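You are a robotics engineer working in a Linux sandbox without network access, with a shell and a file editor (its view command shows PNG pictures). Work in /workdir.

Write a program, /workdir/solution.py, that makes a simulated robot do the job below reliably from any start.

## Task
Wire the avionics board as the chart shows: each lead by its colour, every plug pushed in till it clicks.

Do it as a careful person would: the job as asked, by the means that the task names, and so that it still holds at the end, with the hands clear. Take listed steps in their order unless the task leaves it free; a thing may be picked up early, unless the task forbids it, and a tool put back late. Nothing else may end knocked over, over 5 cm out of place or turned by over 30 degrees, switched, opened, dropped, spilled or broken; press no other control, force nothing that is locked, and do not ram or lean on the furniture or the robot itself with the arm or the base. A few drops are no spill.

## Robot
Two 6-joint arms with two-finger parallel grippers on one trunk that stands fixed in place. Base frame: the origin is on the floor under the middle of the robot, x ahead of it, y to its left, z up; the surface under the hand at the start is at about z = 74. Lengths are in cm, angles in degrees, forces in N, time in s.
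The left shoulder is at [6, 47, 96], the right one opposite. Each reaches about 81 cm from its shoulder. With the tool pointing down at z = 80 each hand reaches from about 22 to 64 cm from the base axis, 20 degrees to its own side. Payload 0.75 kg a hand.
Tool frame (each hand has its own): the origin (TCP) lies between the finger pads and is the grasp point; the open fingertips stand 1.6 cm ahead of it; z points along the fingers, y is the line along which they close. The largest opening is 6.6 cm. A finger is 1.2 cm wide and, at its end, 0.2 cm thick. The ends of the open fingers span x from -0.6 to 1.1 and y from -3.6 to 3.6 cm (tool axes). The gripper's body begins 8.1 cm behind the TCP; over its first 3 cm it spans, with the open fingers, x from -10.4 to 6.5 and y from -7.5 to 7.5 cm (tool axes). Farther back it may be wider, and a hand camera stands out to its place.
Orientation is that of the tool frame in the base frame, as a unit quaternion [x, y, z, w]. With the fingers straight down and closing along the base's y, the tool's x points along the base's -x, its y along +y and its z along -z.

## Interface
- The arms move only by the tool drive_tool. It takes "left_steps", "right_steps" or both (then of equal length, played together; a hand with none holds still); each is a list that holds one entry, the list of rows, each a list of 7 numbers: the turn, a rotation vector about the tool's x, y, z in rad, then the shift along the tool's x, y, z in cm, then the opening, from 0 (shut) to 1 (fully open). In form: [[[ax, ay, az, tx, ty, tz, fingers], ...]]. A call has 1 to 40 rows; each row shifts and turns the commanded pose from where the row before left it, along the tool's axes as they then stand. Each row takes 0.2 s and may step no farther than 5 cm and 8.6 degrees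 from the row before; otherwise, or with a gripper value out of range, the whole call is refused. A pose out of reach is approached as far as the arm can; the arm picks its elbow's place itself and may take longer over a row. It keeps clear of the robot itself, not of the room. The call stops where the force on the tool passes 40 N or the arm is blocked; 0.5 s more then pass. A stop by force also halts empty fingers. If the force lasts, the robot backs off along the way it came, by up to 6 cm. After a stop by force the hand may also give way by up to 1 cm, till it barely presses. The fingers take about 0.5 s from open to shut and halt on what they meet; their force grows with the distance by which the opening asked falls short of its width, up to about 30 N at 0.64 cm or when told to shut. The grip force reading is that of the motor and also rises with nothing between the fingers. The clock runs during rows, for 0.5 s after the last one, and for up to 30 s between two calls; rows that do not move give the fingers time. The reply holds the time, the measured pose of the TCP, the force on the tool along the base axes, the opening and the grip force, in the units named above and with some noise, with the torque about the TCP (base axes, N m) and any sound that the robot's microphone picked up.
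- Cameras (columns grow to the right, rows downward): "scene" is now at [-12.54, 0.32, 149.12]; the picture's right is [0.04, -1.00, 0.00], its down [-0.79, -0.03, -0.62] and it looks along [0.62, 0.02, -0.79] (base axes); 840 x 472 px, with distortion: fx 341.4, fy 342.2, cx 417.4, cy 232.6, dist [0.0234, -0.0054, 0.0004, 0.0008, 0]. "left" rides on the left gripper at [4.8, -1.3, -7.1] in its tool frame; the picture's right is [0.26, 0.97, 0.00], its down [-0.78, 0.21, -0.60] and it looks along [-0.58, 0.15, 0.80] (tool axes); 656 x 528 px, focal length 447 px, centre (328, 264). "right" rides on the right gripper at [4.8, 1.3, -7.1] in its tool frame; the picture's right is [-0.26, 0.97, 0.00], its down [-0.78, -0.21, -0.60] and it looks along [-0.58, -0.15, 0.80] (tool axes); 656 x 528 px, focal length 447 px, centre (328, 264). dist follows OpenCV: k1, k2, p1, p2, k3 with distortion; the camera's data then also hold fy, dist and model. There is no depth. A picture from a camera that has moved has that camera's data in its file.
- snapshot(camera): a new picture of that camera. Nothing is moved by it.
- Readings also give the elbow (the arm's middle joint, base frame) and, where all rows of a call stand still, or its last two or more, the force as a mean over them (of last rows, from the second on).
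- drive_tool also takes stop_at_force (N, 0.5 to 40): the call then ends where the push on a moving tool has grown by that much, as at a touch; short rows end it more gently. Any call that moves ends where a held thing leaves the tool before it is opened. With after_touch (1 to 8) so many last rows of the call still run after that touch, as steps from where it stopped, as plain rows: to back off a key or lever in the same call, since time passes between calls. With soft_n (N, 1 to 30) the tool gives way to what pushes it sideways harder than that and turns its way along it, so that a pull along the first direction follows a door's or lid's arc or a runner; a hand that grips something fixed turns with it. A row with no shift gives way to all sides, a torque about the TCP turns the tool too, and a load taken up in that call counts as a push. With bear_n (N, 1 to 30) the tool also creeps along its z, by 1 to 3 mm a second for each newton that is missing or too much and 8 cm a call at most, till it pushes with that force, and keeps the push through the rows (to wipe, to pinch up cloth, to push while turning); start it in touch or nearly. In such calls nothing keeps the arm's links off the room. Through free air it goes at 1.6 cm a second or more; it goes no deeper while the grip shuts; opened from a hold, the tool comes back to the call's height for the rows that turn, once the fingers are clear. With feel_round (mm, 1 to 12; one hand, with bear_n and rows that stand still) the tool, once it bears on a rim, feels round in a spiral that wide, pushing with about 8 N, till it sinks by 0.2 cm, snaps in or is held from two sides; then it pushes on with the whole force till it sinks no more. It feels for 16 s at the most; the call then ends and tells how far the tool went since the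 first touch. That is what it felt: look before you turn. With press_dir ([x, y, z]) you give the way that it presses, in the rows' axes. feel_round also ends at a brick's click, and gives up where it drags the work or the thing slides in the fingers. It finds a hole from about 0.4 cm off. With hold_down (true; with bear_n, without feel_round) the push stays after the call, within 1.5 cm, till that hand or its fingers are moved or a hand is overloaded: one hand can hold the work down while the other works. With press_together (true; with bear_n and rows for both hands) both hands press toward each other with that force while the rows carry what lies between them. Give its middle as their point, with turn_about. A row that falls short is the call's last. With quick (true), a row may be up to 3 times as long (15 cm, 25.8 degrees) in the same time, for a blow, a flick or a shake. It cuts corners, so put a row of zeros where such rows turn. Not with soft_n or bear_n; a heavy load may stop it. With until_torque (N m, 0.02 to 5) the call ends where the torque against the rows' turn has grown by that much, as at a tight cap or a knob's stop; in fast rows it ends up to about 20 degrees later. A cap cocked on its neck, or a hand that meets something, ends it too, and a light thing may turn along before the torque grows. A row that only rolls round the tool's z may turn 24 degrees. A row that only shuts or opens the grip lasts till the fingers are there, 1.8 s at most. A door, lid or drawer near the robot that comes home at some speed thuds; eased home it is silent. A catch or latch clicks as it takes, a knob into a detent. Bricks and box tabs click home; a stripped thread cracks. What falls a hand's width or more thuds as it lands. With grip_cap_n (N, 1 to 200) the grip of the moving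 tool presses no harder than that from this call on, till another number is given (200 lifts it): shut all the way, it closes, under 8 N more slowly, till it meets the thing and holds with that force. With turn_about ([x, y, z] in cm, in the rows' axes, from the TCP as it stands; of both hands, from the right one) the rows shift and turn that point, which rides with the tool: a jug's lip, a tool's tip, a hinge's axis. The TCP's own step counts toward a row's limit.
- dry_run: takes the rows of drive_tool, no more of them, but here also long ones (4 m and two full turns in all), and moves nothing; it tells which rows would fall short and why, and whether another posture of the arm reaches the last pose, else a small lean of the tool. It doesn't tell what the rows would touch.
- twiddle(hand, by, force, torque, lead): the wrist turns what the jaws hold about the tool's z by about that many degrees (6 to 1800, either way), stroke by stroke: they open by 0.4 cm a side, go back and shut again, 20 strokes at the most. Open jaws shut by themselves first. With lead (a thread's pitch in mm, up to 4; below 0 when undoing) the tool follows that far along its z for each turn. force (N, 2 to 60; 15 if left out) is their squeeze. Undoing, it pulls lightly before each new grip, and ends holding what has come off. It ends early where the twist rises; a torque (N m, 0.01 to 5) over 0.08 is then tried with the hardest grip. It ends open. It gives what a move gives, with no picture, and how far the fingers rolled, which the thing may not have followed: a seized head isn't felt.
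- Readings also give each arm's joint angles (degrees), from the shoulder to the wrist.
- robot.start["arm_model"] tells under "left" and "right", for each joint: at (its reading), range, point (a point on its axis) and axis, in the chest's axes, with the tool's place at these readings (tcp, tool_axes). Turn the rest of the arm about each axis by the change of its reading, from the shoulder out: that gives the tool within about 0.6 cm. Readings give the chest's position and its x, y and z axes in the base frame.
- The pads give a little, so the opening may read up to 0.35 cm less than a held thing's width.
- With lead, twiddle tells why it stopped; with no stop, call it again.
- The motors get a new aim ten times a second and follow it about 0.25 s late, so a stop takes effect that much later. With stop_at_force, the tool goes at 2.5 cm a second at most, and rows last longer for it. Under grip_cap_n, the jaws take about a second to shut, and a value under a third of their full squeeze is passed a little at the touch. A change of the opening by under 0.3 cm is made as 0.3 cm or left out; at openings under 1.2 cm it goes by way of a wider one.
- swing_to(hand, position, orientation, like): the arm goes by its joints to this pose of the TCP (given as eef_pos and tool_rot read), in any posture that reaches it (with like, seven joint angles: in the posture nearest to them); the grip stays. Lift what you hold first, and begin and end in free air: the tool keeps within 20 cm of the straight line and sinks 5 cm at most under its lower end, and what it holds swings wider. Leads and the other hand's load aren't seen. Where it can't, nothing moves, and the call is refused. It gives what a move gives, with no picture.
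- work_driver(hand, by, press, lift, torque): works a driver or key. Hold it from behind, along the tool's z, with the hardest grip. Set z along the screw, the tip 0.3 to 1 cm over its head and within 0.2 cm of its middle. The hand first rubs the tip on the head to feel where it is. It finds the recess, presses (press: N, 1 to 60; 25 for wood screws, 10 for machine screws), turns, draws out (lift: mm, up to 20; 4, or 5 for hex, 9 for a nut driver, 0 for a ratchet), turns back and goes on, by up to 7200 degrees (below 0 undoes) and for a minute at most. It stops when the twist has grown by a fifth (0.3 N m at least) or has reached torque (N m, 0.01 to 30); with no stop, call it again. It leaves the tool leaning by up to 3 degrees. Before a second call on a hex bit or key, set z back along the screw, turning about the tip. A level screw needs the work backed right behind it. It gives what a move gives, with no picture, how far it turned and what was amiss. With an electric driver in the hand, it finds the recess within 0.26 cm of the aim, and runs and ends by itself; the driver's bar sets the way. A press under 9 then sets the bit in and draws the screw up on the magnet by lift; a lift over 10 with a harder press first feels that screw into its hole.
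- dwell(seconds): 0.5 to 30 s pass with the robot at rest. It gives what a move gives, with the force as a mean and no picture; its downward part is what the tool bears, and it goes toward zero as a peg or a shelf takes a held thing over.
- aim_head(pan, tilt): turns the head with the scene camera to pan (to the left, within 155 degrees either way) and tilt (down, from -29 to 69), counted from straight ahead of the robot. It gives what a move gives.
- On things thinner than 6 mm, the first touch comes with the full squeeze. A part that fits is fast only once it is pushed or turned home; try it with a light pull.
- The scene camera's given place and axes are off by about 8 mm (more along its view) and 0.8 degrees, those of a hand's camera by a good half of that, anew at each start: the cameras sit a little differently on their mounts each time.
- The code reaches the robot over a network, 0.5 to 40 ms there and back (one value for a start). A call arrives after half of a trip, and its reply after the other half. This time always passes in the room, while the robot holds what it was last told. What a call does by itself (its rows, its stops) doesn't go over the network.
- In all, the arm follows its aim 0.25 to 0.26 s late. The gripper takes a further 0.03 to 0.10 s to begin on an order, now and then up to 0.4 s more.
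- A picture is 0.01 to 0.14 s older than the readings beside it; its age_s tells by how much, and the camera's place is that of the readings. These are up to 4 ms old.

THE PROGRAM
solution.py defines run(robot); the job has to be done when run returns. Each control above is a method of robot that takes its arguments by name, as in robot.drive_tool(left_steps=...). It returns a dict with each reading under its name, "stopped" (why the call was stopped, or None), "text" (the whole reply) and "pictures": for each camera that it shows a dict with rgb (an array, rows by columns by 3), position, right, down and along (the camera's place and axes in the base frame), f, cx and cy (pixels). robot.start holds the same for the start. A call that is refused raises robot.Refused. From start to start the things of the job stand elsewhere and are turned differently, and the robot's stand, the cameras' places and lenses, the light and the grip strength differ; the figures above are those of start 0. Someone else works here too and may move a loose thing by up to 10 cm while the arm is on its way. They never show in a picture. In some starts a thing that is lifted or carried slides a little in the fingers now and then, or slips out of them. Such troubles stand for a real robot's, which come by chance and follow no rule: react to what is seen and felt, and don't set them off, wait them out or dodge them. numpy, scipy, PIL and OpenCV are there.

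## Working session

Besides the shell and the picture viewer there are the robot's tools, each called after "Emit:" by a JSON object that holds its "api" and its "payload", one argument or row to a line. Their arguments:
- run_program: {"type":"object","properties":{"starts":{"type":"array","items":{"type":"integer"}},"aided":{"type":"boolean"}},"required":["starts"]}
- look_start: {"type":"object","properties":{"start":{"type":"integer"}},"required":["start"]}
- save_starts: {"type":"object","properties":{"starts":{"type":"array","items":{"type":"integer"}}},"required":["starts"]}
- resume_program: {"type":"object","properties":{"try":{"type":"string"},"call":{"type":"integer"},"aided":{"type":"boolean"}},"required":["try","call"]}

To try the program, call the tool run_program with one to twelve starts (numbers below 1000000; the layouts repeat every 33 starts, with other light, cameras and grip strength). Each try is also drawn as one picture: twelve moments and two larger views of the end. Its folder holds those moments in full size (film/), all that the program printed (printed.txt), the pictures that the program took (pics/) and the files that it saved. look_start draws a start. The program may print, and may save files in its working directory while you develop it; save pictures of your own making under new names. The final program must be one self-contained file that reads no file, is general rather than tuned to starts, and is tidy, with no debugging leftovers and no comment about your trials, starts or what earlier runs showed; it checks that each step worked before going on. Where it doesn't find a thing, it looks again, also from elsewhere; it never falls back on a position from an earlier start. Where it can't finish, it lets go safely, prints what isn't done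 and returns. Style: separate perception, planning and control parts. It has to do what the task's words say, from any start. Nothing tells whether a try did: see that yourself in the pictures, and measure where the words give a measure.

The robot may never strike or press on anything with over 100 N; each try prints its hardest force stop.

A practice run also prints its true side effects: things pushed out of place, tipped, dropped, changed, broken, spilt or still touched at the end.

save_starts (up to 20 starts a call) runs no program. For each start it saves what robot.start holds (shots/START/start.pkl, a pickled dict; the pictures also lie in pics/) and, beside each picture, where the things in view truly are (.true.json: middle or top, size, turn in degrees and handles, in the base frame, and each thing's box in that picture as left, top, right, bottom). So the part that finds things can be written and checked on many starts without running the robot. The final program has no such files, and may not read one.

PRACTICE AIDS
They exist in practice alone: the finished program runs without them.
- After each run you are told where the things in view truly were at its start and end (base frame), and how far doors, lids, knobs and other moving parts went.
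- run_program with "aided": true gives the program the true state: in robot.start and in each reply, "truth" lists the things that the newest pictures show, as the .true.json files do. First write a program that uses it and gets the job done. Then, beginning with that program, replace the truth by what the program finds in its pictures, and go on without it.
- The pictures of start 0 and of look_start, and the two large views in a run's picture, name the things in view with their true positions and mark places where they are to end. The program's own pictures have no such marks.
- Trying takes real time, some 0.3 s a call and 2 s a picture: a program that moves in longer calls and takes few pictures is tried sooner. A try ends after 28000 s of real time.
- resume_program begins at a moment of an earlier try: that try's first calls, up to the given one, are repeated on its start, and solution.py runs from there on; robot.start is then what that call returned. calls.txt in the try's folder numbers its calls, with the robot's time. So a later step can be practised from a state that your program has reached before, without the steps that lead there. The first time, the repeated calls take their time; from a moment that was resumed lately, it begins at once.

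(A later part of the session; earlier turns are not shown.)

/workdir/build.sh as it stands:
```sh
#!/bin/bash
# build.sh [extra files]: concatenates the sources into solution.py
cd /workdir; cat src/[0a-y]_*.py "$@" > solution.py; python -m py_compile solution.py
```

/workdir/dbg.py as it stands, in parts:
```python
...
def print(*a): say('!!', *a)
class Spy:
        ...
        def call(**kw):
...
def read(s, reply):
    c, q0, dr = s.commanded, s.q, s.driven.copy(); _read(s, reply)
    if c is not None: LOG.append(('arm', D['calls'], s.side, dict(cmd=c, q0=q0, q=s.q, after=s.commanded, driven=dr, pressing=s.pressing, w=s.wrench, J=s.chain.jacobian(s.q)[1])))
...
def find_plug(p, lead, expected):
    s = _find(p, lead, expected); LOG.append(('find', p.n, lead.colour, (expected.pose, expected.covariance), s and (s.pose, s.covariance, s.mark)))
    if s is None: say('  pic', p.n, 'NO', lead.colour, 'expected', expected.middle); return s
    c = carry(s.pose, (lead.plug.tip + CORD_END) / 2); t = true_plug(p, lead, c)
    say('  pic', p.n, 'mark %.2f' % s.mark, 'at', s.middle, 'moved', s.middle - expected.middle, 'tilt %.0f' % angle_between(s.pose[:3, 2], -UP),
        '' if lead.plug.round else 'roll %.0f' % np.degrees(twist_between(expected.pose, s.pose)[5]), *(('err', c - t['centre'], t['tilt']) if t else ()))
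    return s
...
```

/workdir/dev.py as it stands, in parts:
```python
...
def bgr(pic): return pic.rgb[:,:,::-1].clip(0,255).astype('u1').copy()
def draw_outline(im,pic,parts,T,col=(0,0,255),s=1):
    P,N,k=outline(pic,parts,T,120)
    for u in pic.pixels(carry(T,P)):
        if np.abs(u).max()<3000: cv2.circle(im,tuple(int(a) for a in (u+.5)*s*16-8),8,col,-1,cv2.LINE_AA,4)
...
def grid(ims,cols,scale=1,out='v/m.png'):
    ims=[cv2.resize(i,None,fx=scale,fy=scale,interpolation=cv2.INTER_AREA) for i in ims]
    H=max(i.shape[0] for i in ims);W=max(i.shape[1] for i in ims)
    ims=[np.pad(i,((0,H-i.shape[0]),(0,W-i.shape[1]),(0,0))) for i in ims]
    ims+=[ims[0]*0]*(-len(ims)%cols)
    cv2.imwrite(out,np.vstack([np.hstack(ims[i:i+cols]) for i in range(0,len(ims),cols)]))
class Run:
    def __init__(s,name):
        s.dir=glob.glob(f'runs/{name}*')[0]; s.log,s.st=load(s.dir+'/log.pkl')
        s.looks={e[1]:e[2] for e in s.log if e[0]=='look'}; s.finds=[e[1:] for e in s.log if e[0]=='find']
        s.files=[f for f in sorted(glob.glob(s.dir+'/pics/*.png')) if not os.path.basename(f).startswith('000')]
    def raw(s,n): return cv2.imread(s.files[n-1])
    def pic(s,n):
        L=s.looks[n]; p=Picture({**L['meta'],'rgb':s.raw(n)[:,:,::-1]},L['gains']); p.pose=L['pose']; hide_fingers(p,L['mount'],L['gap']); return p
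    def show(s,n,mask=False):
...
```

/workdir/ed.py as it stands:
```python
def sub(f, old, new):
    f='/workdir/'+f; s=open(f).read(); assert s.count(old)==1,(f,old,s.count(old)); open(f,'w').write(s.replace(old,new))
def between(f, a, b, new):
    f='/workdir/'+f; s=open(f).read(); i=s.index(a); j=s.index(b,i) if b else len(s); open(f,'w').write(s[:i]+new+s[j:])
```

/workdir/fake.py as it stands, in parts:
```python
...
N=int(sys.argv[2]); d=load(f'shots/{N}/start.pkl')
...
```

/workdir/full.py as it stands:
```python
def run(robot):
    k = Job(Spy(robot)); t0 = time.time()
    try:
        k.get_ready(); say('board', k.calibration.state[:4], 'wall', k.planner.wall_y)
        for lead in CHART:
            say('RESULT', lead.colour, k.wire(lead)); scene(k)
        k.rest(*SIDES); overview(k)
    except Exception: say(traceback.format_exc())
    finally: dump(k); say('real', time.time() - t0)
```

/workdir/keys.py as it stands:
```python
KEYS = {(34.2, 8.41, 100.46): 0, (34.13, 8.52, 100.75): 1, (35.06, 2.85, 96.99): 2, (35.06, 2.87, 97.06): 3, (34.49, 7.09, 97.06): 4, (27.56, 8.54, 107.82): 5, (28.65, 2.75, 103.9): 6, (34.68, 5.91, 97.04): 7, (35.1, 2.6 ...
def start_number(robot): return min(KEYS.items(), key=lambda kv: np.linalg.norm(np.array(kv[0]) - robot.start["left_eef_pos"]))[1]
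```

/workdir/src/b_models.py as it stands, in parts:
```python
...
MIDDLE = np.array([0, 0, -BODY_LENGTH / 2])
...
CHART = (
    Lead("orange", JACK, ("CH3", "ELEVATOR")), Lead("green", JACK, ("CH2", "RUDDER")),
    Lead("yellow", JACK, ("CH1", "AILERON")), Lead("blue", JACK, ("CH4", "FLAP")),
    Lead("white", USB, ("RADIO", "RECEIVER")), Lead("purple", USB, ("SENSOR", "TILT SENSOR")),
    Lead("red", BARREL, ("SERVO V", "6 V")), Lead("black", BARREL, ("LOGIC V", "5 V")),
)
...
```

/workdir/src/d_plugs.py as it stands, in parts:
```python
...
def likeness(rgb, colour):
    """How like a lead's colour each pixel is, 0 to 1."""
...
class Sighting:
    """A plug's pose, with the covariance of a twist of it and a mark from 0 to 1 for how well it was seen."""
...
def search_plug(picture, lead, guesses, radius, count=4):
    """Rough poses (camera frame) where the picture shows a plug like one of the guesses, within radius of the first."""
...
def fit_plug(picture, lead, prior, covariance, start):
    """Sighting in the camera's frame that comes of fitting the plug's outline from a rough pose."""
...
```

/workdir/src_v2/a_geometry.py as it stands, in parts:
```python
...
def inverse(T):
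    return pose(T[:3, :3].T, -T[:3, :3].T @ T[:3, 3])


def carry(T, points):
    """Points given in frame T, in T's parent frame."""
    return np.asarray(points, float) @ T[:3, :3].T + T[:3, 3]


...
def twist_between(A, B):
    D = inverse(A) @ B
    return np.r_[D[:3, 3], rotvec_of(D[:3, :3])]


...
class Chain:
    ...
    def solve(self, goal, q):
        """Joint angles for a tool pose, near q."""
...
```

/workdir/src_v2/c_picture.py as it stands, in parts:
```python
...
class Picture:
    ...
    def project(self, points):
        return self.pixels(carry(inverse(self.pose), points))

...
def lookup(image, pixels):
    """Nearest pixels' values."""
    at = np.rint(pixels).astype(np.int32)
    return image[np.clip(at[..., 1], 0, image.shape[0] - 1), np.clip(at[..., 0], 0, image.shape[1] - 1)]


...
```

```bash
cd /workdir; ./build.sh keys.py dbg.py full.py
```

```text
(no output)
```

Emit:
{"api": "run_program", "payload": {
  "starts": [0,5,7,12,16,19],
  "aided": true
}}

```text
start 0: the program ran to its end; ended at 1682 s after 1112 calls; force stops 2, the hardest at 40 N; side effects: av black lead b on the floor; picture: runs/015_start0/film.png
truly, at the start (base frame, cm): yellow lead middle [42.9, 22.1, 74.3]; yellow plug middle [30.0, 16.9, 74.6], turned -71.0 degrees; yellow plug middle [56.2, 26.3, 74.6], turned -72.0 degrees; green lead middle [46.8, -30.3, 74.3]; green plug middle [33.2, -26.7, 74.6], turned -101.0 degrees; green plug middle [60.2, -34.2, 74.6], turned -112.0 degrees; orange lead middle [55.6, 34.9, 74.3]; orange plug middle [41.7, 36.0, 74.6], turned -97.0 degrees; orange plug middle [69.4, 32.7, 74.6], turned -97.0 degrees; blue lead middle [43.5, -38.7, 74.3]; blue plug middle [29.6, -39.1, 74.6], turned -86.0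 degrees; blue plug middle [57.4, -37.1, 74.6], turned -86.0 degrees; white lead middle [54.5, 24.7, 74.3]; white plug middle [40.8, 24.2, 74.5], turned -90.0 degrees; white plug middle [68.2, 24.1, 74.5], turned -90.0 degrees; red lead middle [54.3, -42.8, 74.3]
truly, at the end (base frame, cm): yellow lead middle [56.2, 4.9, 82.1]; yellow plug middle [55.3, 11.0, 78.5], turned -93.0 degrees; yellow plug middle [50.3, 0.8, 78.3], turned -178.0 degrees; green lead middle [52.5, 8.5, 77.4]; green plug middle [46.4, 6.1, 76.0], turned 18.0 degrees; green plug middle [49.8, 18.8, 75.2], turned -28.0 degrees; orange lead middle [53.2, -5.6, 79.9]; orange plug middle [50.3, -5.6, 78.3], turned -173.0 degrees; orange plug middle [55.3, 1.0, 78.3], turned -172.0 degrees; blue lead middle [55.5, -14.8, 81.0]; blue plug middle [55.3, -19.0, 78.3], turned -120.0 degrees; blue plug middle [50.3, -8.8, 78.3], turned -69.0 degrees; white lead middle [36.0, 13.5, 74.8]; white plug middle [42.6, 22.6, 74.7], turned 4.0 degrees; white plug middle [38.7, 4.6, 75.5], turned 58.0 degrees; red lead middle [45.1, -7.8, 83.0]

start 5: the program ran to its end; ended at 1241 s after 914 calls; force stops 0; side effects: none; picture: runs/015_start5/film.png
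truly, at the start (base frame, cm): yellow lead middle [42.9, 27.8, 74.3]; yellow plug middle [29.0, 27.2, 74.6], turned -90.0 degrees; yellow plug middle [56.9, 27.1, 74.6], turned -90.0 degrees; green lead middle [44.8, -31.8, 74.3]; green plug middle [30.8, -31.2, 74.6], turned -90.0 degrees; green plug middle [58.7, -31.3, 74.6], turned -90.0 degrees; orange lead middle [56.9, 39.2, 74.3]; orange plug middle [43.3, 42.1, 74.6], turned -105.0 degrees; orange plug middle [70.3, 35.1, 74.6], turned -105.0 degrees; blue lead middle [48.5, -39.0, 74.3]; blue plug middle [34.5, -38.4, 74.6], turned -90.0 degrees; blue plug middle [62.4, -38.4, 74.6], turned -90.0 degrees; white lead middle [42.6, 20.6, 74.3]; white plug middle [29.2, 17.9, 74.5], turned -81.0 degrees; white plug middle [56.3, 22.2, 74.5], turned -81.0 degrees; red lead middle [52.5, -44.2, 74.3]
truly, at the end (base frame, cm): yellow lead middle [55.8, 6.1, 81.0]; yellow plug middle [55.3, 11.0, 78.3], turned -90.0 degrees; yellow plug middle [50.3, 0.8, 78.3], turned -100.0 degrees; green lead middle [45.7, -8.1, 78.4]; green plug middle [42.5, -10.9, 75.6], turned -109.0 degrees; green plug middle [55.8, -5.4, 75.9], turned -135.0 degrees; orange lead middle [54.9, -4.9, 79.9]; orange plug middle [50.3, -5.6, 78.3], turned -175.0 degrees; orange plug middle [55.3, 1.0, 78.3], turned -150.0 degrees; blue lead middle [56.1, -14.0, 81.4]; blue plug middle [55.3, -19.0, 78.3], turned -122.0 degrees; blue plug middle [50.3, -8.8, 78.3], turned -3.0 degrees; white lead middle [36.0, 23.4, 74.7]; white plug middle [37.2, 15.4, 75.9], turned -178.0 degrees; white plug middle [42.2, 25.3, 74.9], turned -16.0 degrees; red lead middle [45.7, -7.5, 80.8]

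start 7: the program ran to its end; ended at 1054 s after 733 calls; force stops 0; side effects: none; picture: runs/015_start7/film.png
truly, at the start (base frame, cm): yellow lead middle [38.8, 20.7, 74.3]; yellow plug middle [24.9, 19.9, 74.6], turned -89.0 degrees; yellow plug middle [52.8, 20.4, 74.6], turned -89.0 degrees; green lead middle [49.4, -37.5, 74.3]; green plug middle [35.5, -37.3, 74.6], turned -88.0 degrees; green plug middle [63.4, -36.5, 74.6], turned -88.0 degrees; orange lead middle [49.6, 33.2, 74.3]; orange plug middle [36.0, 30.1, 74.6], turned -80.0 degrees; orange plug middle [63.4, 35.2, 74.6], turned -80.0 degrees; blue lead middle [40.0, -45.6, 74.3]; blue plug middle [26.1, -45.1, 74.6], turned -90.0 degrees; blue plug middle [54.0, -45.0, 74.6], turned -90.0 degrees; white lead middle [41.0, 15.0, 74.3]; white plug middle [27.5, 12.6, 74.5], turned -82.0 degrees; white plug middle [54.7, 16.4, 74.5], turned -82.0 degrees; red lead middle [48.7, -50.1, 74.3]
truly, at the end (base frame, cm): yellow lead middle [47.1, -1.1, 80.2]; yellow plug middle [50.3, 6.0, 78.3], turned -32.0 degrees; yellow plug middle [45.3, -4.2, 78.3], turned -11.0 degrees; green lead middle [51.2, -10.2, 80.5]; green plug middle [50.3, -14.0, 78.5], turned -76.0 degrees; green plug middle [45.3, -7.4, 78.3], turned -61.0 degrees; orange lead middle [49.8, -9.7, 79.2]; orange plug middle [45.3, -10.6, 78.3], turned -166.0 degrees; orange plug middle [50.3, -4.0, 78.3], turned 155.0 degrees; blue lead middle [50.5, -19.6, 80.9]; blue plug middle [50.3, -24.0, 78.3], turned -120.0 degrees; blue plug middle [45.3, -13.8, 78.3], turned -79.0 degrees; white lead middle [41.4, 10.1, 75.3]; white plug middle [39.5, 0.8, 75.8], turned -16.0 degrees; white plug middle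 [45.4, 13.2, 75.0], turned -19.0 degrees; red lead middle [41.0, -11.2, 80.7]

start 12: the program ran to its end; ended at 920 s after 661 calls; force stops 1, the hardest at 40 N; side effects: none; picture: runs/015_start12/film.png
truly, at the start (base frame, cm): yellow lead middle [37.3, 10.8, 74.3]; yellow plug middle [24.3, 6.0, 74.6], turned -75.0 degrees; yellow plug middle [50.8, 14.6, 74.6], turned -72.0 degrees; green lead middle [41.5, -41.9, 74.4]; green plug middle [28.5, -37.9, 74.6], turned -115.0 degrees; green plug middle [55.2, -41.2, 74.6], turned -86.0 degrees; orange lead middle [50.7, 29.7, 74.3]; orange plug middle [37.3, 33.4, 74.6], turned -108.0 degrees; orange plug middle [63.9, 24.9, 74.6], turned -108.0 degrees; blue lead middle [47.9, -51.3, 74.3]; blue plug middle [33.9, -51.4, 74.6], turned -87.0 degrees; blue plug middle [61.8, -50.1, 74.6], turned -87.0 degrees; white lead middle [44.7, 11.4, 74.3]; white plug middle [31.1, 12.7, 74.5], turned -105.0 degrees; white plug middle [58.4, 11.3, 74.5], turned -84.0 degrees; red lead middle [49.4, -43.1, 74.3]
truly, at the end (base frame, cm): yellow lead middle [46.7, -6.0, 80.3]; yellow plug middle [50.3, 1.0, 78.3], turned -124.0 degrees; yellow plug middle [45.3, -9.2, 78.5], turned 2.0 degrees; green lead middle [51.4, -14.8, 81.7]; green plug middle [50.3, -19.0, 78.2], turned -80.0 degrees; green plug middle [45.3, -12.4, 78.3], turned -31.0 degrees; orange lead middle [50.3, -14.3, 80.2]; orange plug middle [50.3, -9.0, 78.3], turned -122.0 degrees; orange plug middle [45.3, -15.6, 78.3], turned 90.0 degrees; blue lead middle [49.3, -26.1, 80.3]; blue plug middle [45.3, -18.8, 78.4], turned -21.0 degrees; blue plug middle [50.3, -29.0, 78.3], turned -38.0 degrees; white lead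 middle [37.1, -6.5, 82.1]; white plug middle [41.3, -9.2, 78.5], turned 90.0 degrees; white plug middle [35.7, 1.0, 78.5], turned 91.0 degrees; red lead middle [40.0, -12.5, 80.3]

start 16: the program ran to its end; ended at 877 s after 629 calls; force stops 0; side effects: none; picture: runs/015_start16/film.png
truly, at the start (base frame, cm): yellow lead middle [53.0, 28.7, 74.3]; yellow plug middle [39.0, 28.5, 74.6], turned -92.0 degrees; yellow plug middle [66.9, 27.7, 74.6], turned -92.0 degrees; green lead middle [50.6, -34.1, 74.3]; green plug middle [37.6, -29.2, 74.6], turned -107.0 degrees; green plug middle [64.1, -37.6, 74.6], turned -103.0 degrees; orange lead middle [49.7, 39.7, 74.3]; orange plug middle [35.9, 41.9, 74.6], turned -102.0 degrees; orange plug middle [63.2, 36.4, 74.6], turned -102.0 degrees; blue lead middle [41.8, -39.9, 74.3]; blue plug middle [27.9, -39.7, 74.6], turned -89.0 degrees; blue plug middle [55.8, -39.0, 74.6], turned -89.0 degrees; white lead middle [53.7, 21.9, 74.3]; white plug middle [40.1, 23.4, 74.5], turned -99.0 degrees; white plug middle [67.2, 19.3, 74.5], turned -99.0 degrees; red lead middle [43.5, -47.1, 74.3]
truly, at the end (base frame, cm): yellow lead middle [51.3, 5.0, 82.5]; yellow plug middle [50.3, 11.0, 78.3], turned -101.0 degrees; yellow plug middle [45.3, 0.8, 78.3], turned 159.0 degrees; green lead middle [51.3, -5.4, 81.6]; green plug middle [50.3, -9.0, 78.3], turned -80.0 degrees; green plug middle [45.3, -2.4, 78.3], turned -76.0 degrees; orange lead middle [51.4, -3.4, 81.3]; orange plug middle [50.3, 1.0, 78.3], turned -103.0 degrees; orange plug middle [45.3, -5.6, 78.3], turned 140.0 degrees; blue lead middle [51.1, -13.9, 81.6]; blue plug middle [50.3, -19.0, 78.3], turned -120.0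 degrees; blue plug middle [45.3, -8.8, 78.3], turned -4.0 degrees; white lead middle [40.9, 6.5, 79.9]; white plug middle [41.3, 0.8, 78.5], turned -90.0 degrees; white plug middle [35.7, 11.0, 78.5], turned -90.0 degrees; red lead middle [39.9, -2.9, 80.2]

start 19: the program ran to its end; ended at 982 s after 725 calls; force stops 0; side effects: av green lead a on the floor; av green lead b on the floor; picture: runs/015_start19/film.png
truly, at the start (base frame, cm): yellow lead middle [43.9, 26.4, 74.3]; yellow plug middle [30.0, 27.2, 74.6], turned -96.0 degrees; yellow plug middle [57.8, 24.5, 74.6], turned -96.0 degrees; green lead middle [47.7, -27.4, 74.3]; green plug middle [33.8, -26.8, 74.6], turned -90.0 degrees; green plug middle [61.7, -26.8, 74.6], turned -90.0 degrees; orange lead middle [52.7, 34.2, 74.3]; orange plug middle [38.8, 34.0, 74.6], turned -91.0 degrees; orange plug middle [66.7, 33.4, 74.6], turned -91.0 degrees; blue lead middle [52.4, -43.2, 74.3]; blue plug middle [38.5, -42.2, 74.6], turned -91.0 degrees; blue plug middle [66.4, -42.9, 74.6], turned -91.0 degrees; white lead middle [47.9, 22.1, 74.3]; white plug middle [34.2, 21.9, 74.5], turned -92.0 degrees; white plug middle [61.5, 21.1, 74.5], turned -92.0 degrees; red lead middle [41.7, -44.9, 74.3]
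truly, at the end (base frame, cm): yellow lead middle [56.2, 5.0, 82.0]; yellow plug middle [55.3, 11.1, 78.3], turned -91.0 degrees; yellow plug middle [50.3, 0.8, 78.3], turned 176.0 degrees; orange lead middle [53.9, -5.1, 80.0]; orange plug middle [50.3, -5.6, 78.3], turned -171.0 degrees; blue lead middle [55.6, -14.7, 80.9]; blue plug middle [55.3, -19.0, 78.3], turned -120.0 degrees; blue plug middle [50.3, -8.8, 78.3], turned -53.0 degrees; white lead middle [45.6, 6.2, 79.5]; white plug middle [40.7, 11.0, 78.5], turned 90.0 degrees; white plug middle [46.2, 0.8, 78.5], turned 90.0 degrees; red lead middle [45.4, -7.7, 80.7]; red plug middle [39.9, -6.6, 78.5], turned -130.0 degrees; red plug middle [46.3, -2.4, 78.5], turned -73.0 degrees; black lead middle [43.6, -7.2, 82.4]; black plug middle [46.3, -5.6, 78.5], turned -180.0 degrees
```

```bash
cd /workdir; cat > rep.sh <<'E'
#!/bin/bash
# rep.sh RUN: setbacks and results of each start
for d in runs/$1_start*; do echo "== ${d#runs/} ok: $(grep -c 'RESULT.*True' $d/dbg.txt) $(grep 'RESULT.*False' $d/dbg.txt | awk '{print $4}' | tr '\n' ' ')"; grep -E "!!|Error|thud|leant" $d/dbg.txt | sed 's/  */ /g; s/ c[0-9]* / /; s/!! //; s/ lead:/:/; s/a move was stopped: stopped in row/stop/; s/(the readings.*//; s/; the commanded.*//' | cut -c1-${2:-100}; done
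E
chmod +x rep.sh; ./rep.sh 015
```

```text
== 015_start0 ok: 5 green white black 
 213 green: the plug is not to be seen in the fingers
 217 green: the plug is not to be seen in the fingers
 221 green: the plug is not to be seen in the fingers
 285 green: a push was stopped: stopped in row 3 (left hand): the force on the tool passed its limit
 291 green: the plug is not to be seen in the fingers
 296 green: the plug is not to be seen in the fingers
 313 green: the hanging plug is not to be seen at rest
 337 green: the hanging plug is not to be seen at rest
 356 green: the hanging plug is not to be seen at rest
 373 green: the hanging plug is not to be seen at rest
 413 green: the left fingers closed to 0.78 cm
 637 >> heard: thud, thud | stops so far: 2, the hardest at 40 N
 640 white: the right fingers closed to 0.00 cm
 670 white: the hanging plug is not to be seen at rest
 687 white: the hanging plug is not to be seen at rest
 704 white: the plug hangs out of reach
 740 white: the plug isn't where it was
 774 white: the left fingers closed to 1.78 cm
 799 white: the plug lies out of reach
 833 white: the left fingers closed to 1.75 cm
 861 white: the left fingers closed to 1.76 cm
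 883 white: the plug lies out of reach
 915 white: the left fingers closed to 1.76 cm
 960 purple: the plug hangs out of reach
 1180 black: the lead is not to be seen
 1248 black: the lead is not to be seen
 1268 black: the plug isn't where it was
 1336 black: the lead is not to be seen
 1357 black: the plug isn't where it was
 1409 black: the plug isn't where it was
 1434 black: the plug isn't where it was
 1508 black: the lead is not to be seen
 1529 black: the plug isn't where it was
 1602 black: the lead is not to be seen
 1673 black: the lead is not to be seen
== 015_start12 ok: 8 
 99 orange: a push was stopped: stopped in row 3 (left hand): the force on the tool passed its limit
 496 white: the plug is not to be seen in the fingers
 533 white: the plug is not to be seen in the fingers
 568 white: the plug is not to be seen in the fingers
== 015_start16 ok: 8 
 534 purple: no click from TILT SENSOR
 572 purple: a push was stopped: stopped in row 3 (left hand): the arm was blocked
 576 purple: the plug is not to be seen in the fingers
 594 purple: the plug hangs out of reach
 637 purple: the plug is not to be seen in the fingers
 648 purple: the plug has shifted in the fingers
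 818 black: the plug is not to be seen in the fingers
 841 black: the plug is not to be seen in the fingers
 844 black: the plug is not to be seen in the fingers
== 015_start19 ok: 7 green 
 162 green: the hanging plug is not to be seen at rest
 184 green: the hanging plug is not to be seen at rest
 204 green: the hanging plug is not to be seen at rest
 223 green: the hanging plug is not to be seen at rest
 276 green: the hanging plug is not to be seen at rest
 295 green: the hanging plug is not to be seen at rest
 337 green: the hanging plug is not to be seen at rest
 365 green: the hanging plug is not to be seen at rest
 387 green: the hanging plug is not to be seen at rest
 408 green: the hanging plug is not to be seen at rest
 431 >> heard: thud, thud
 444 green: the plug isn't where it was
 739 purple: the plug hangs out of reach
 955 black: the plug is not to be seen in the fingers
== 015_start5 ok: 6 green white 
 221 green: no click from RUDDER
 225 green: the plug has shifted in the fingers
 232 green: the plug is not to be seen in the fingers
 294 green: the plug is not to be seen in the fingers
 298 green: the plug is not to be seen in the fingers
 302 green: the plug is not to be seen in the fingers
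 353 green: the plug is not to be seen in the fingers
 357 green: the plug is not to be seen in the fingers
 360 green: the plug is not to be seen in the fingers
 382 green: a push was stopped: stopped in row 3 (left hand): the arm was blocked
 394 green: the plug in CH2 is not to be seen
 611 white: the plug hangs out of reach
 625 white: the plug hangs out of reach
 668 white: the right fingers closed to 0.00 cm
 695 white: the right fingers closed to 0.00 cm
 728 white: the plug isn't where it was
 752 white: the plug lies out of reach
 777 white: the plug isn't where it was
 801 white: the plug isn't where it was
 825 white: the plug lies out of reach
 849 white: the plug isn't where it was
 875 white: the plug isn't where it was
 919 purple: the plug hangs out of reach
== 015_start7 ok: 7 white 
 205 green: the plug is stuck in RUDDER
 403 blue: a push was stopped: stopped in row 3 (left hand): the arm was blocked
 493 white: the plug hangs out of reach
 511 white: the plug hangs out of reach
 538 white: the hanging plug is not to be seen at rest
 565 white: the hanging plug is not to be seen at rest
 597 white: the plug lies out of reach
 620 white: the plug isn't where it was
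 642 white: the plug isn't where it was
 663 white: the plug isn't where it was
 686 white: the plug isn't where it was
 741 white: the plug isn't where it was
 766 white: the plug isn't where it was
 1033 black: the plug is not to be seen in the fingers
```

```bash
cd /workdir; for d in runs/015_start*; do echo $d $(tail -1 $d/dbg.txt) pics $(ls $d/pics/*.png | wc -l) $(stat -c %y $d/dbg.txt | cut -c12-19); done; for d in runs/014_start{1,4,11} runs/013_start{6,13}; do echo $d $(tail -1 $d/dbg.txt) pics $(ls $d/pics/*.png | wc -l); done; du -sh runs; df -h /workdir | tail -1; grep -h RESULT runs/015_start12/dbg.txt runs/015_start16/dbg.txt
```

```text
runs/015_start0 1682 c1112 real 6916.839156389236 pics 339 12:31:29
runs/015_start12 920 c661 real 2438.2383267879486 pics 143 11:16:49
runs/015_start16 877 c629 real 2270.4921300411224 pics 135 11:14:03
runs/015_start19 982 c725 real 2605.1293692588806 pics 198 11:19:36
runs/015_start5 1241 c914 real 4956.336102724075 pics 203 11:59:13
runs/015_start7 1054 c733 real 2593.3638231754303 pics 182 11:19:50
runs/014_start1 134 c87 real 375.26326298713684 pics 39
runs/014_start4 154 c85 real 447.3773584365845 pics 37
runs/014_start11 120 c97 real 316.57448863983154 pics 44
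runs/013_start6 157 c116 real 376.87813663482666 pics 39
runs/013_start13 120 c97 real 273.9706542491913 pics 37
1.2G	runs
/dev/vda        252G  2.8G   79G   4% /
  137 c93 RESULT orange True
  221 c157 RESULT green True
  301 c213 RESULT yellow True
  400 c275 RESULT blue True
  646 c464 RESULT white True
  749 c543 RESULT purple True
  833 c599 RESULT red True
  917 c657 RESULT black True
  123 c87 RESULT orange True
  189 c135 RESULT green True
  267 c187 RESULT yellow True
  341 c239 RESULT blue True
  439 c311 RESULT white True
  686 c499 RESULT purple True
  769 c557 RESULT red True
  872 c625 RESULT black True
```

```bash
cd /workdir; cat > t18.py <<'E'
exec(open('dev.py').read())
ims=[]
for s in (0,5,7,12,16,19):
    r=Run(f'015_start{s}'); ims+=[r.show(max(r.looks))]
grid(ims,3,.9)
E
python t18.py
```

```text
(no output)
```

View /workdir/v/m.png

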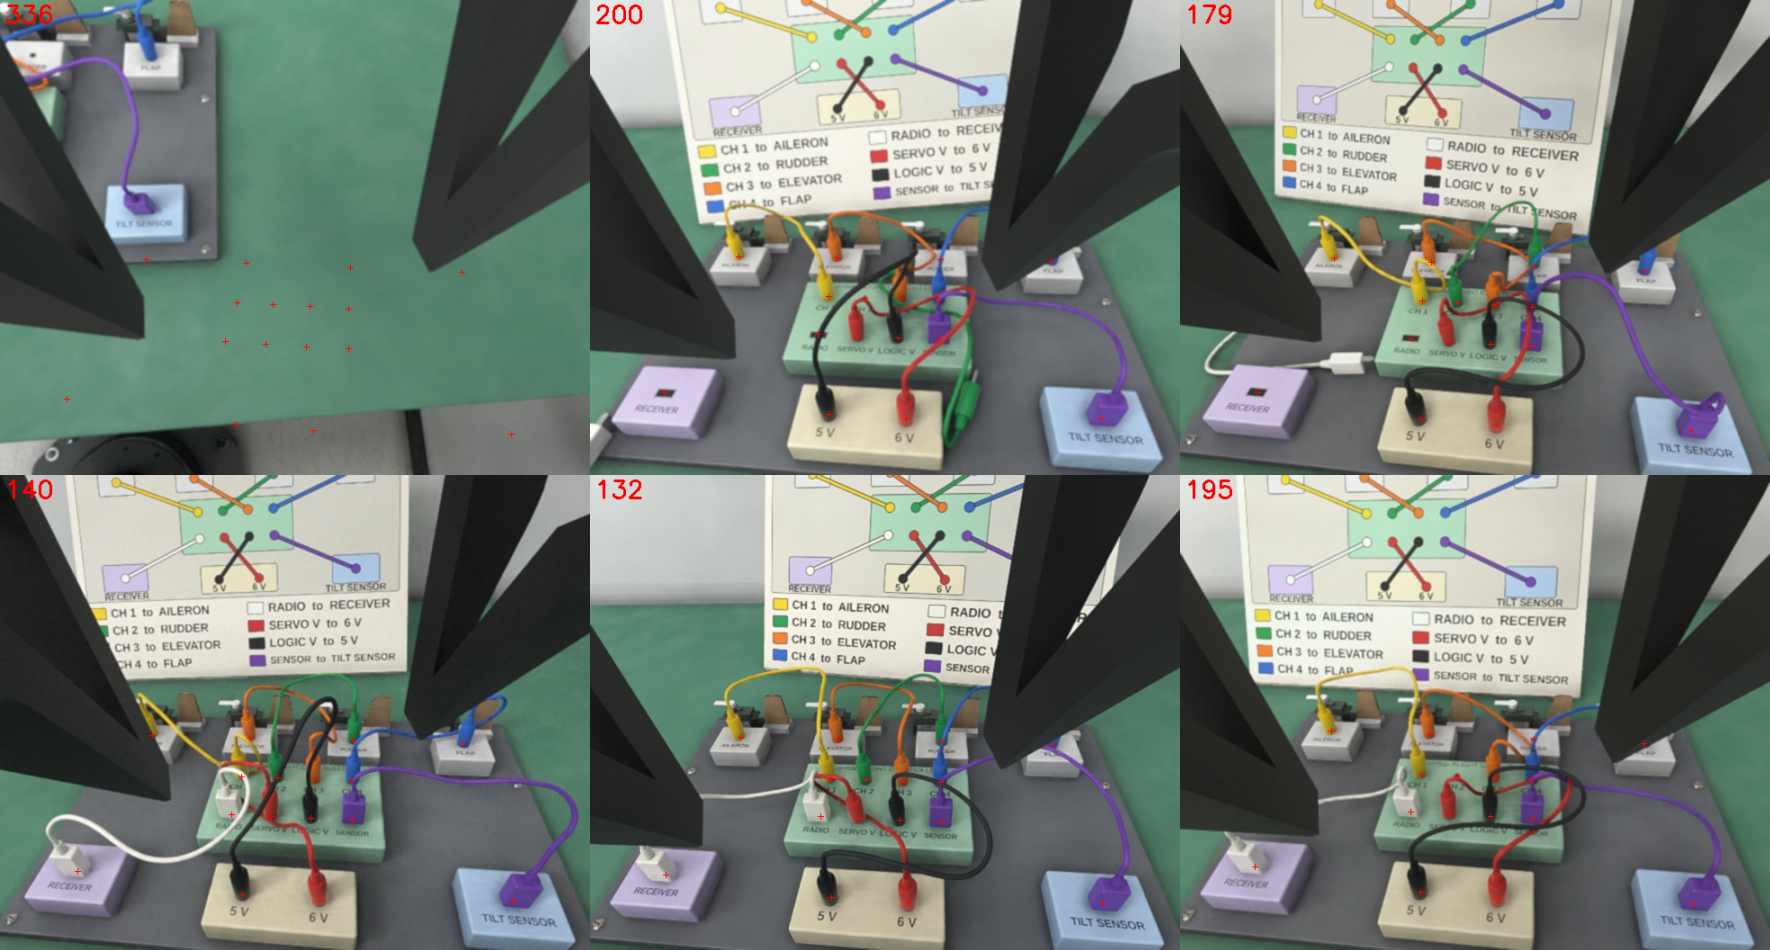

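```bash
cd /workdir; cat > t22.py <<'E'
exec(open('dev.py').read())
# t22.py RUNPREFIX colour [max]: crops of the pictures in which a plug wasn't found
ims=[]
for d in sorted(glob.glob(f'runs/{sys.argv[1]}_start*')):
    r=Run(d[5:]); found={m for m,c,e,x in r.finds if x is not None}; last=-9; 
    for m,c,e,x in r.finds:
        if c in sys.argv[2] and m not in found and m>last+2:
            last=m; p=r.pic(m); u=p.project(carry(e[0],MIDDLE)); im=r.show(m); u=np.array(im.shape[1::-1])-u
            x0,y0=np.clip(u-[150,170],0,np.array(im.shape[1::-1])-[300,340]).astype(int); im=im[y0:y0+340,x0:x0+300].copy()
            cv2.putText(im,f'{d.split("start")[1]}:{m}',(3,20),0,.7,(0,0,255),2); ims.append(im)
print(len(ims)); k=int(sys.argv[3]); ims=[ims[i] for i in np.unique(np.linspace(0,len(ims)-1,k).round().astype(int))]
grid(ims,6,1)
E
python t22.py 015 green 18
```

```text
22
```

View /workdir/v/m.png

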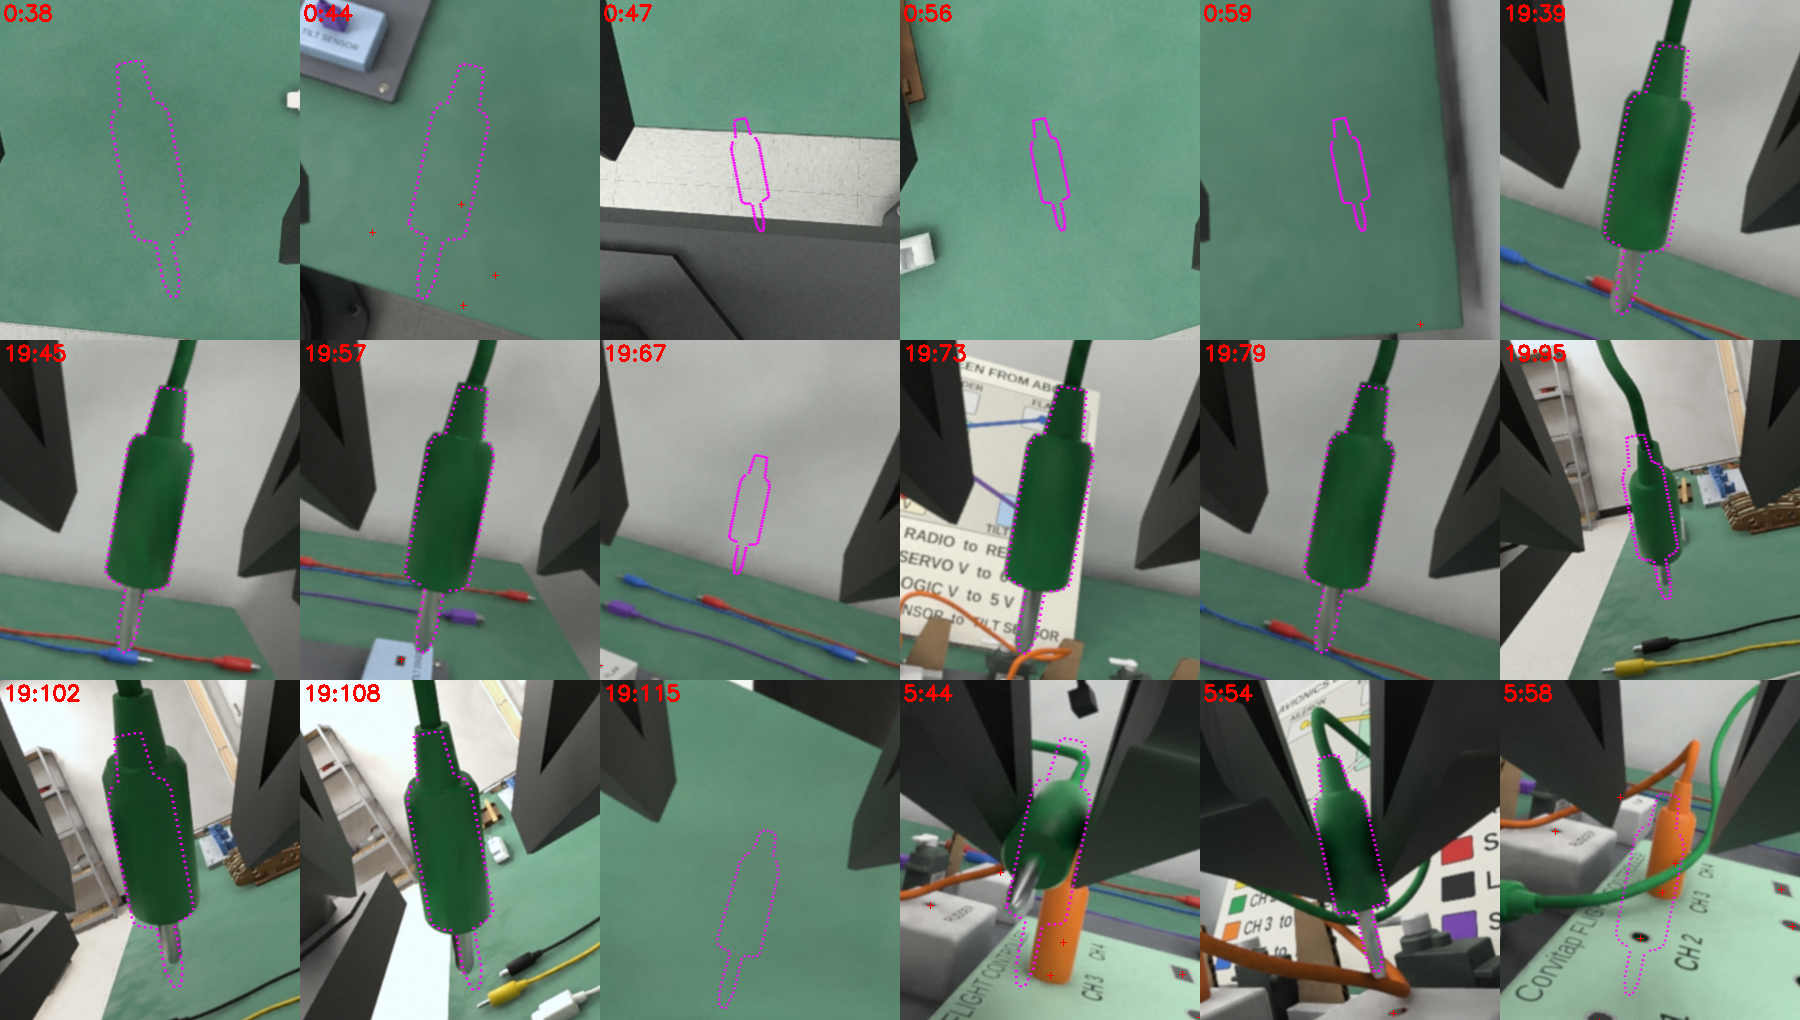

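```bash
cd /workdir; python - <<'E'
from ed import *
sub('dev.py',"sorted(glob.glob(s.dir+'/pics/*.png'))","sorted(glob.glob(s.dir+'/pics/*.png'),key=lambda f:int(os.path.basename(f).split('_')[0]))")
E
cat > t23.py <<'E'
exec(open('dev.py').read())
r=Run(sys.argv[1]); ims=[]
for n in map(int,sys.argv[2:]):
    m,c,e,x=[f for f in r.finds if f[0]==n][0]; p=r.pic(n); lead=[l for l in CHART if l.colour==c][0]
    prior=inverse(p.pose)@e[0]; f=fit_plug(p,lead,prior,e[1],prior); miss=twist_between(prior,f.pose)
    u=p.project(carry(e[0],MIDDLE)); print(n,'mark',f.mark,'maha',miss@np.linalg.solve(e[1],miss),miss,'rgb',lookup(p.rgb,u),'gains',r.looks[n]['gains'],'search',len(search_plug(p,lead,[prior],1.5)), 'now', (lambda s: s and s.mark)(find_plug(p,lead,Sighting(*e))))
    im=bgr(p); draw_outline(im,p,lead.plug.parts,f.pose); L=(likeness(p.rgb,c)*255).astype('u1'); L=np.dstack([L,L,np.maximum(L,p.hidden*120)])
    ims+=[im[::-1,::-1],L[::-1,::-1]]
grid(ims,4,.7)
E
python t23.py 015_start19 39 73; grep -A12 -m1 "PASS_FREE_END green" runs/015_start19/dbg.txt | cut -c1-150
```

```text
39 mark 0.2669241788586596 maha 0.3914949001324222 [-0.12  0.09 -0.04  0.   -0.   -0.01] rgb [29.78 84.66 46.61] gains [0.96 1.   1.04] search 3 now None
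73 mark 0.2694915091824967 maha 0.23935114901290147 [ 0.03  0.1  -0.03  0.   -0.   -0.03] rgb [25.79 73.81 40.91] gains [0.96 1.   1.04] search 3 now None
  129 c94 PASS_FREE_END green right plug
  141 c98   pic 31 mark 0.95 at [ 41.57 -10.16  91.8 ] moved [-2.89 -1.21 -0.65] tilt 6  err [ 0.34  0.64 -0.15] 7
  142 c100   pic 32 mark 0.91 at [ 41.61 -12.49  91.81] moved [ 0.05 -2.33  0.  ] tilt 6  err [-0.01  0.51 -0.14] 11
  144 c102   pic 33 mark 0.79 at [43.18 -8.73 92.  ] moved [1.56 3.76 0.19] tilt 2  err [ 0.57 -0.94 -0.25] 4
  146 c104   pic 34 mark 0.94 at [ 41.87 -12.46  91.82] moved [-1.31 -3.73 -0.18] tilt 5  err [ 0.14  0.13 -0.13] 10
  149 c106   pic 35 mark 0.93 at [ 42.07 -11.5   91.77] moved [ 0.2   0.96 -0.05] tilt 5  err [ 0.15 -0.31 -0.18] 7
  152 c108   pic 36 mark 0.94 at [ 43.14 -11.    91.78] moved [1.07 0.5  0.02] tilt 3  err [ 0.23 -0.31 -0.17] 4
  156 c110   pic 37 mark 0.94 at [ 43.25 -10.88  91.81] moved [0.11 0.12 0.03] tilt 3  err [ 0.25 -0.3  -0.24] 4
  157 c112   pic 38 mark 0.83 at [ 43.31 -10.76  91.93] moved [0.06 0.12 0.12] tilt 3  err [ 0.31 -0.18 -0.12] 4
  159 c114   pic 39 NO green expected [ 43.31 -10.76  91.93]
  159 c114   pic 39 NO green expected [ 43.31 -10.76  91.93]
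  160 c116   pic 40 NO green expected [ 43.31 -10.76  91.93]
  160 c116   pic 40 NO green expected [ 43.31 -10.76  91.93]
```

View /workdir/v/m.png

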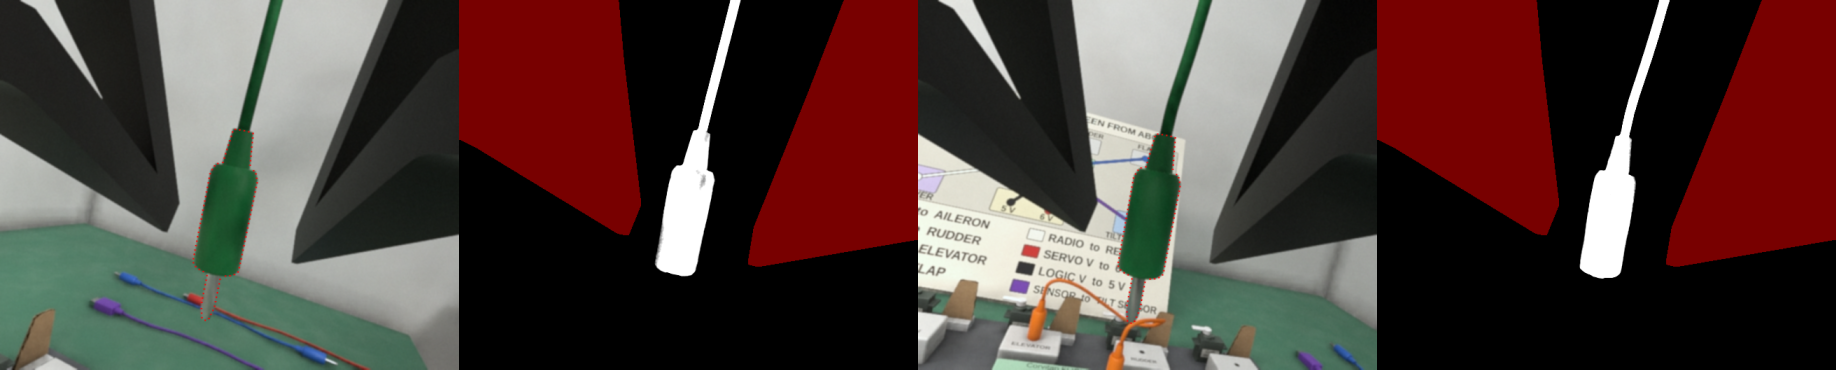

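```bash
cd /workdir; python t22.py 015 white 24
```

```text
22
```

View /workdir/v/m.png

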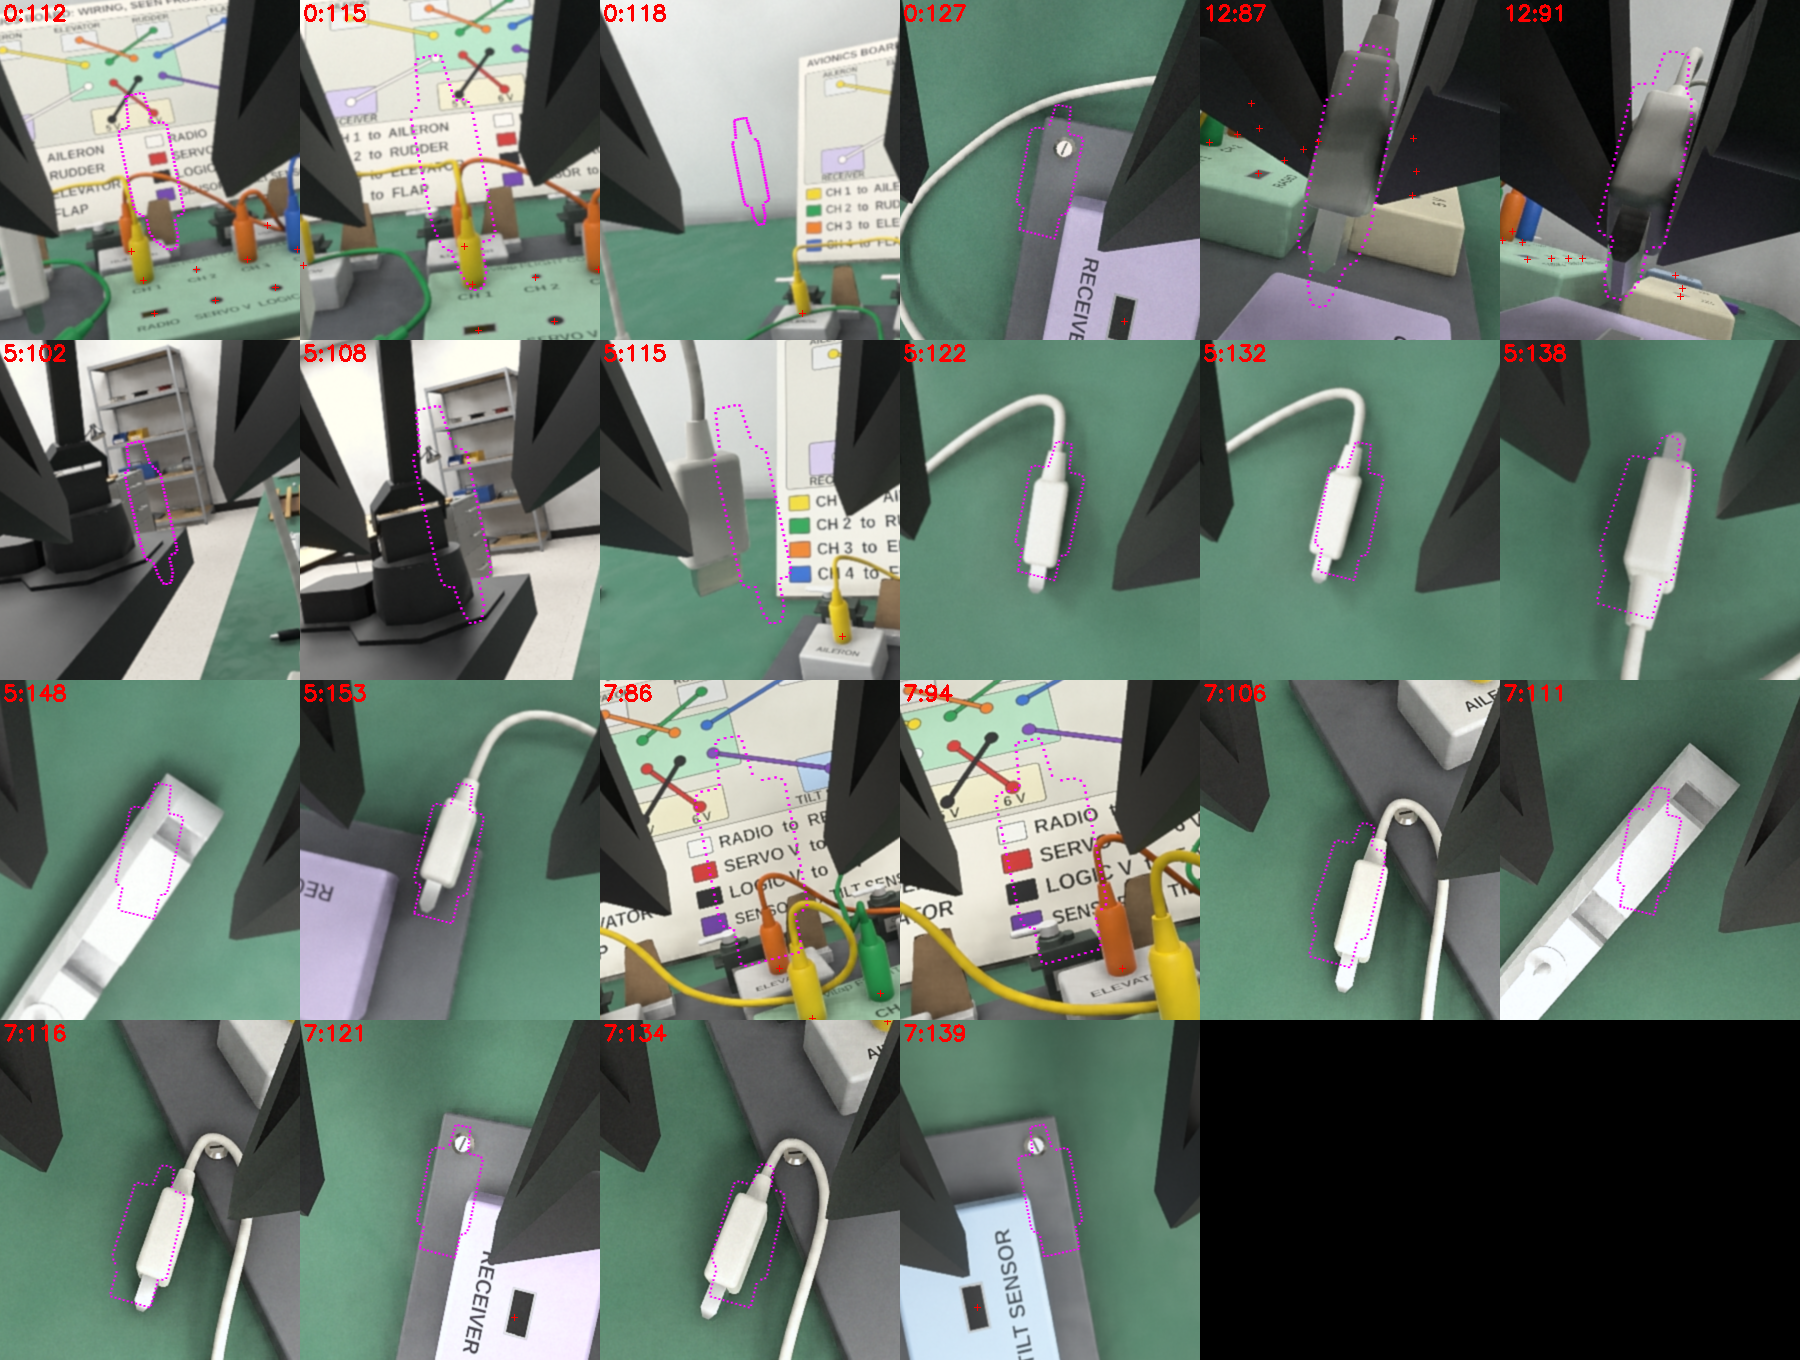

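```bash
cd /workdir; python t22.py 015 black,purple,orange,yellow,blue,red 18
```

```text
11
```

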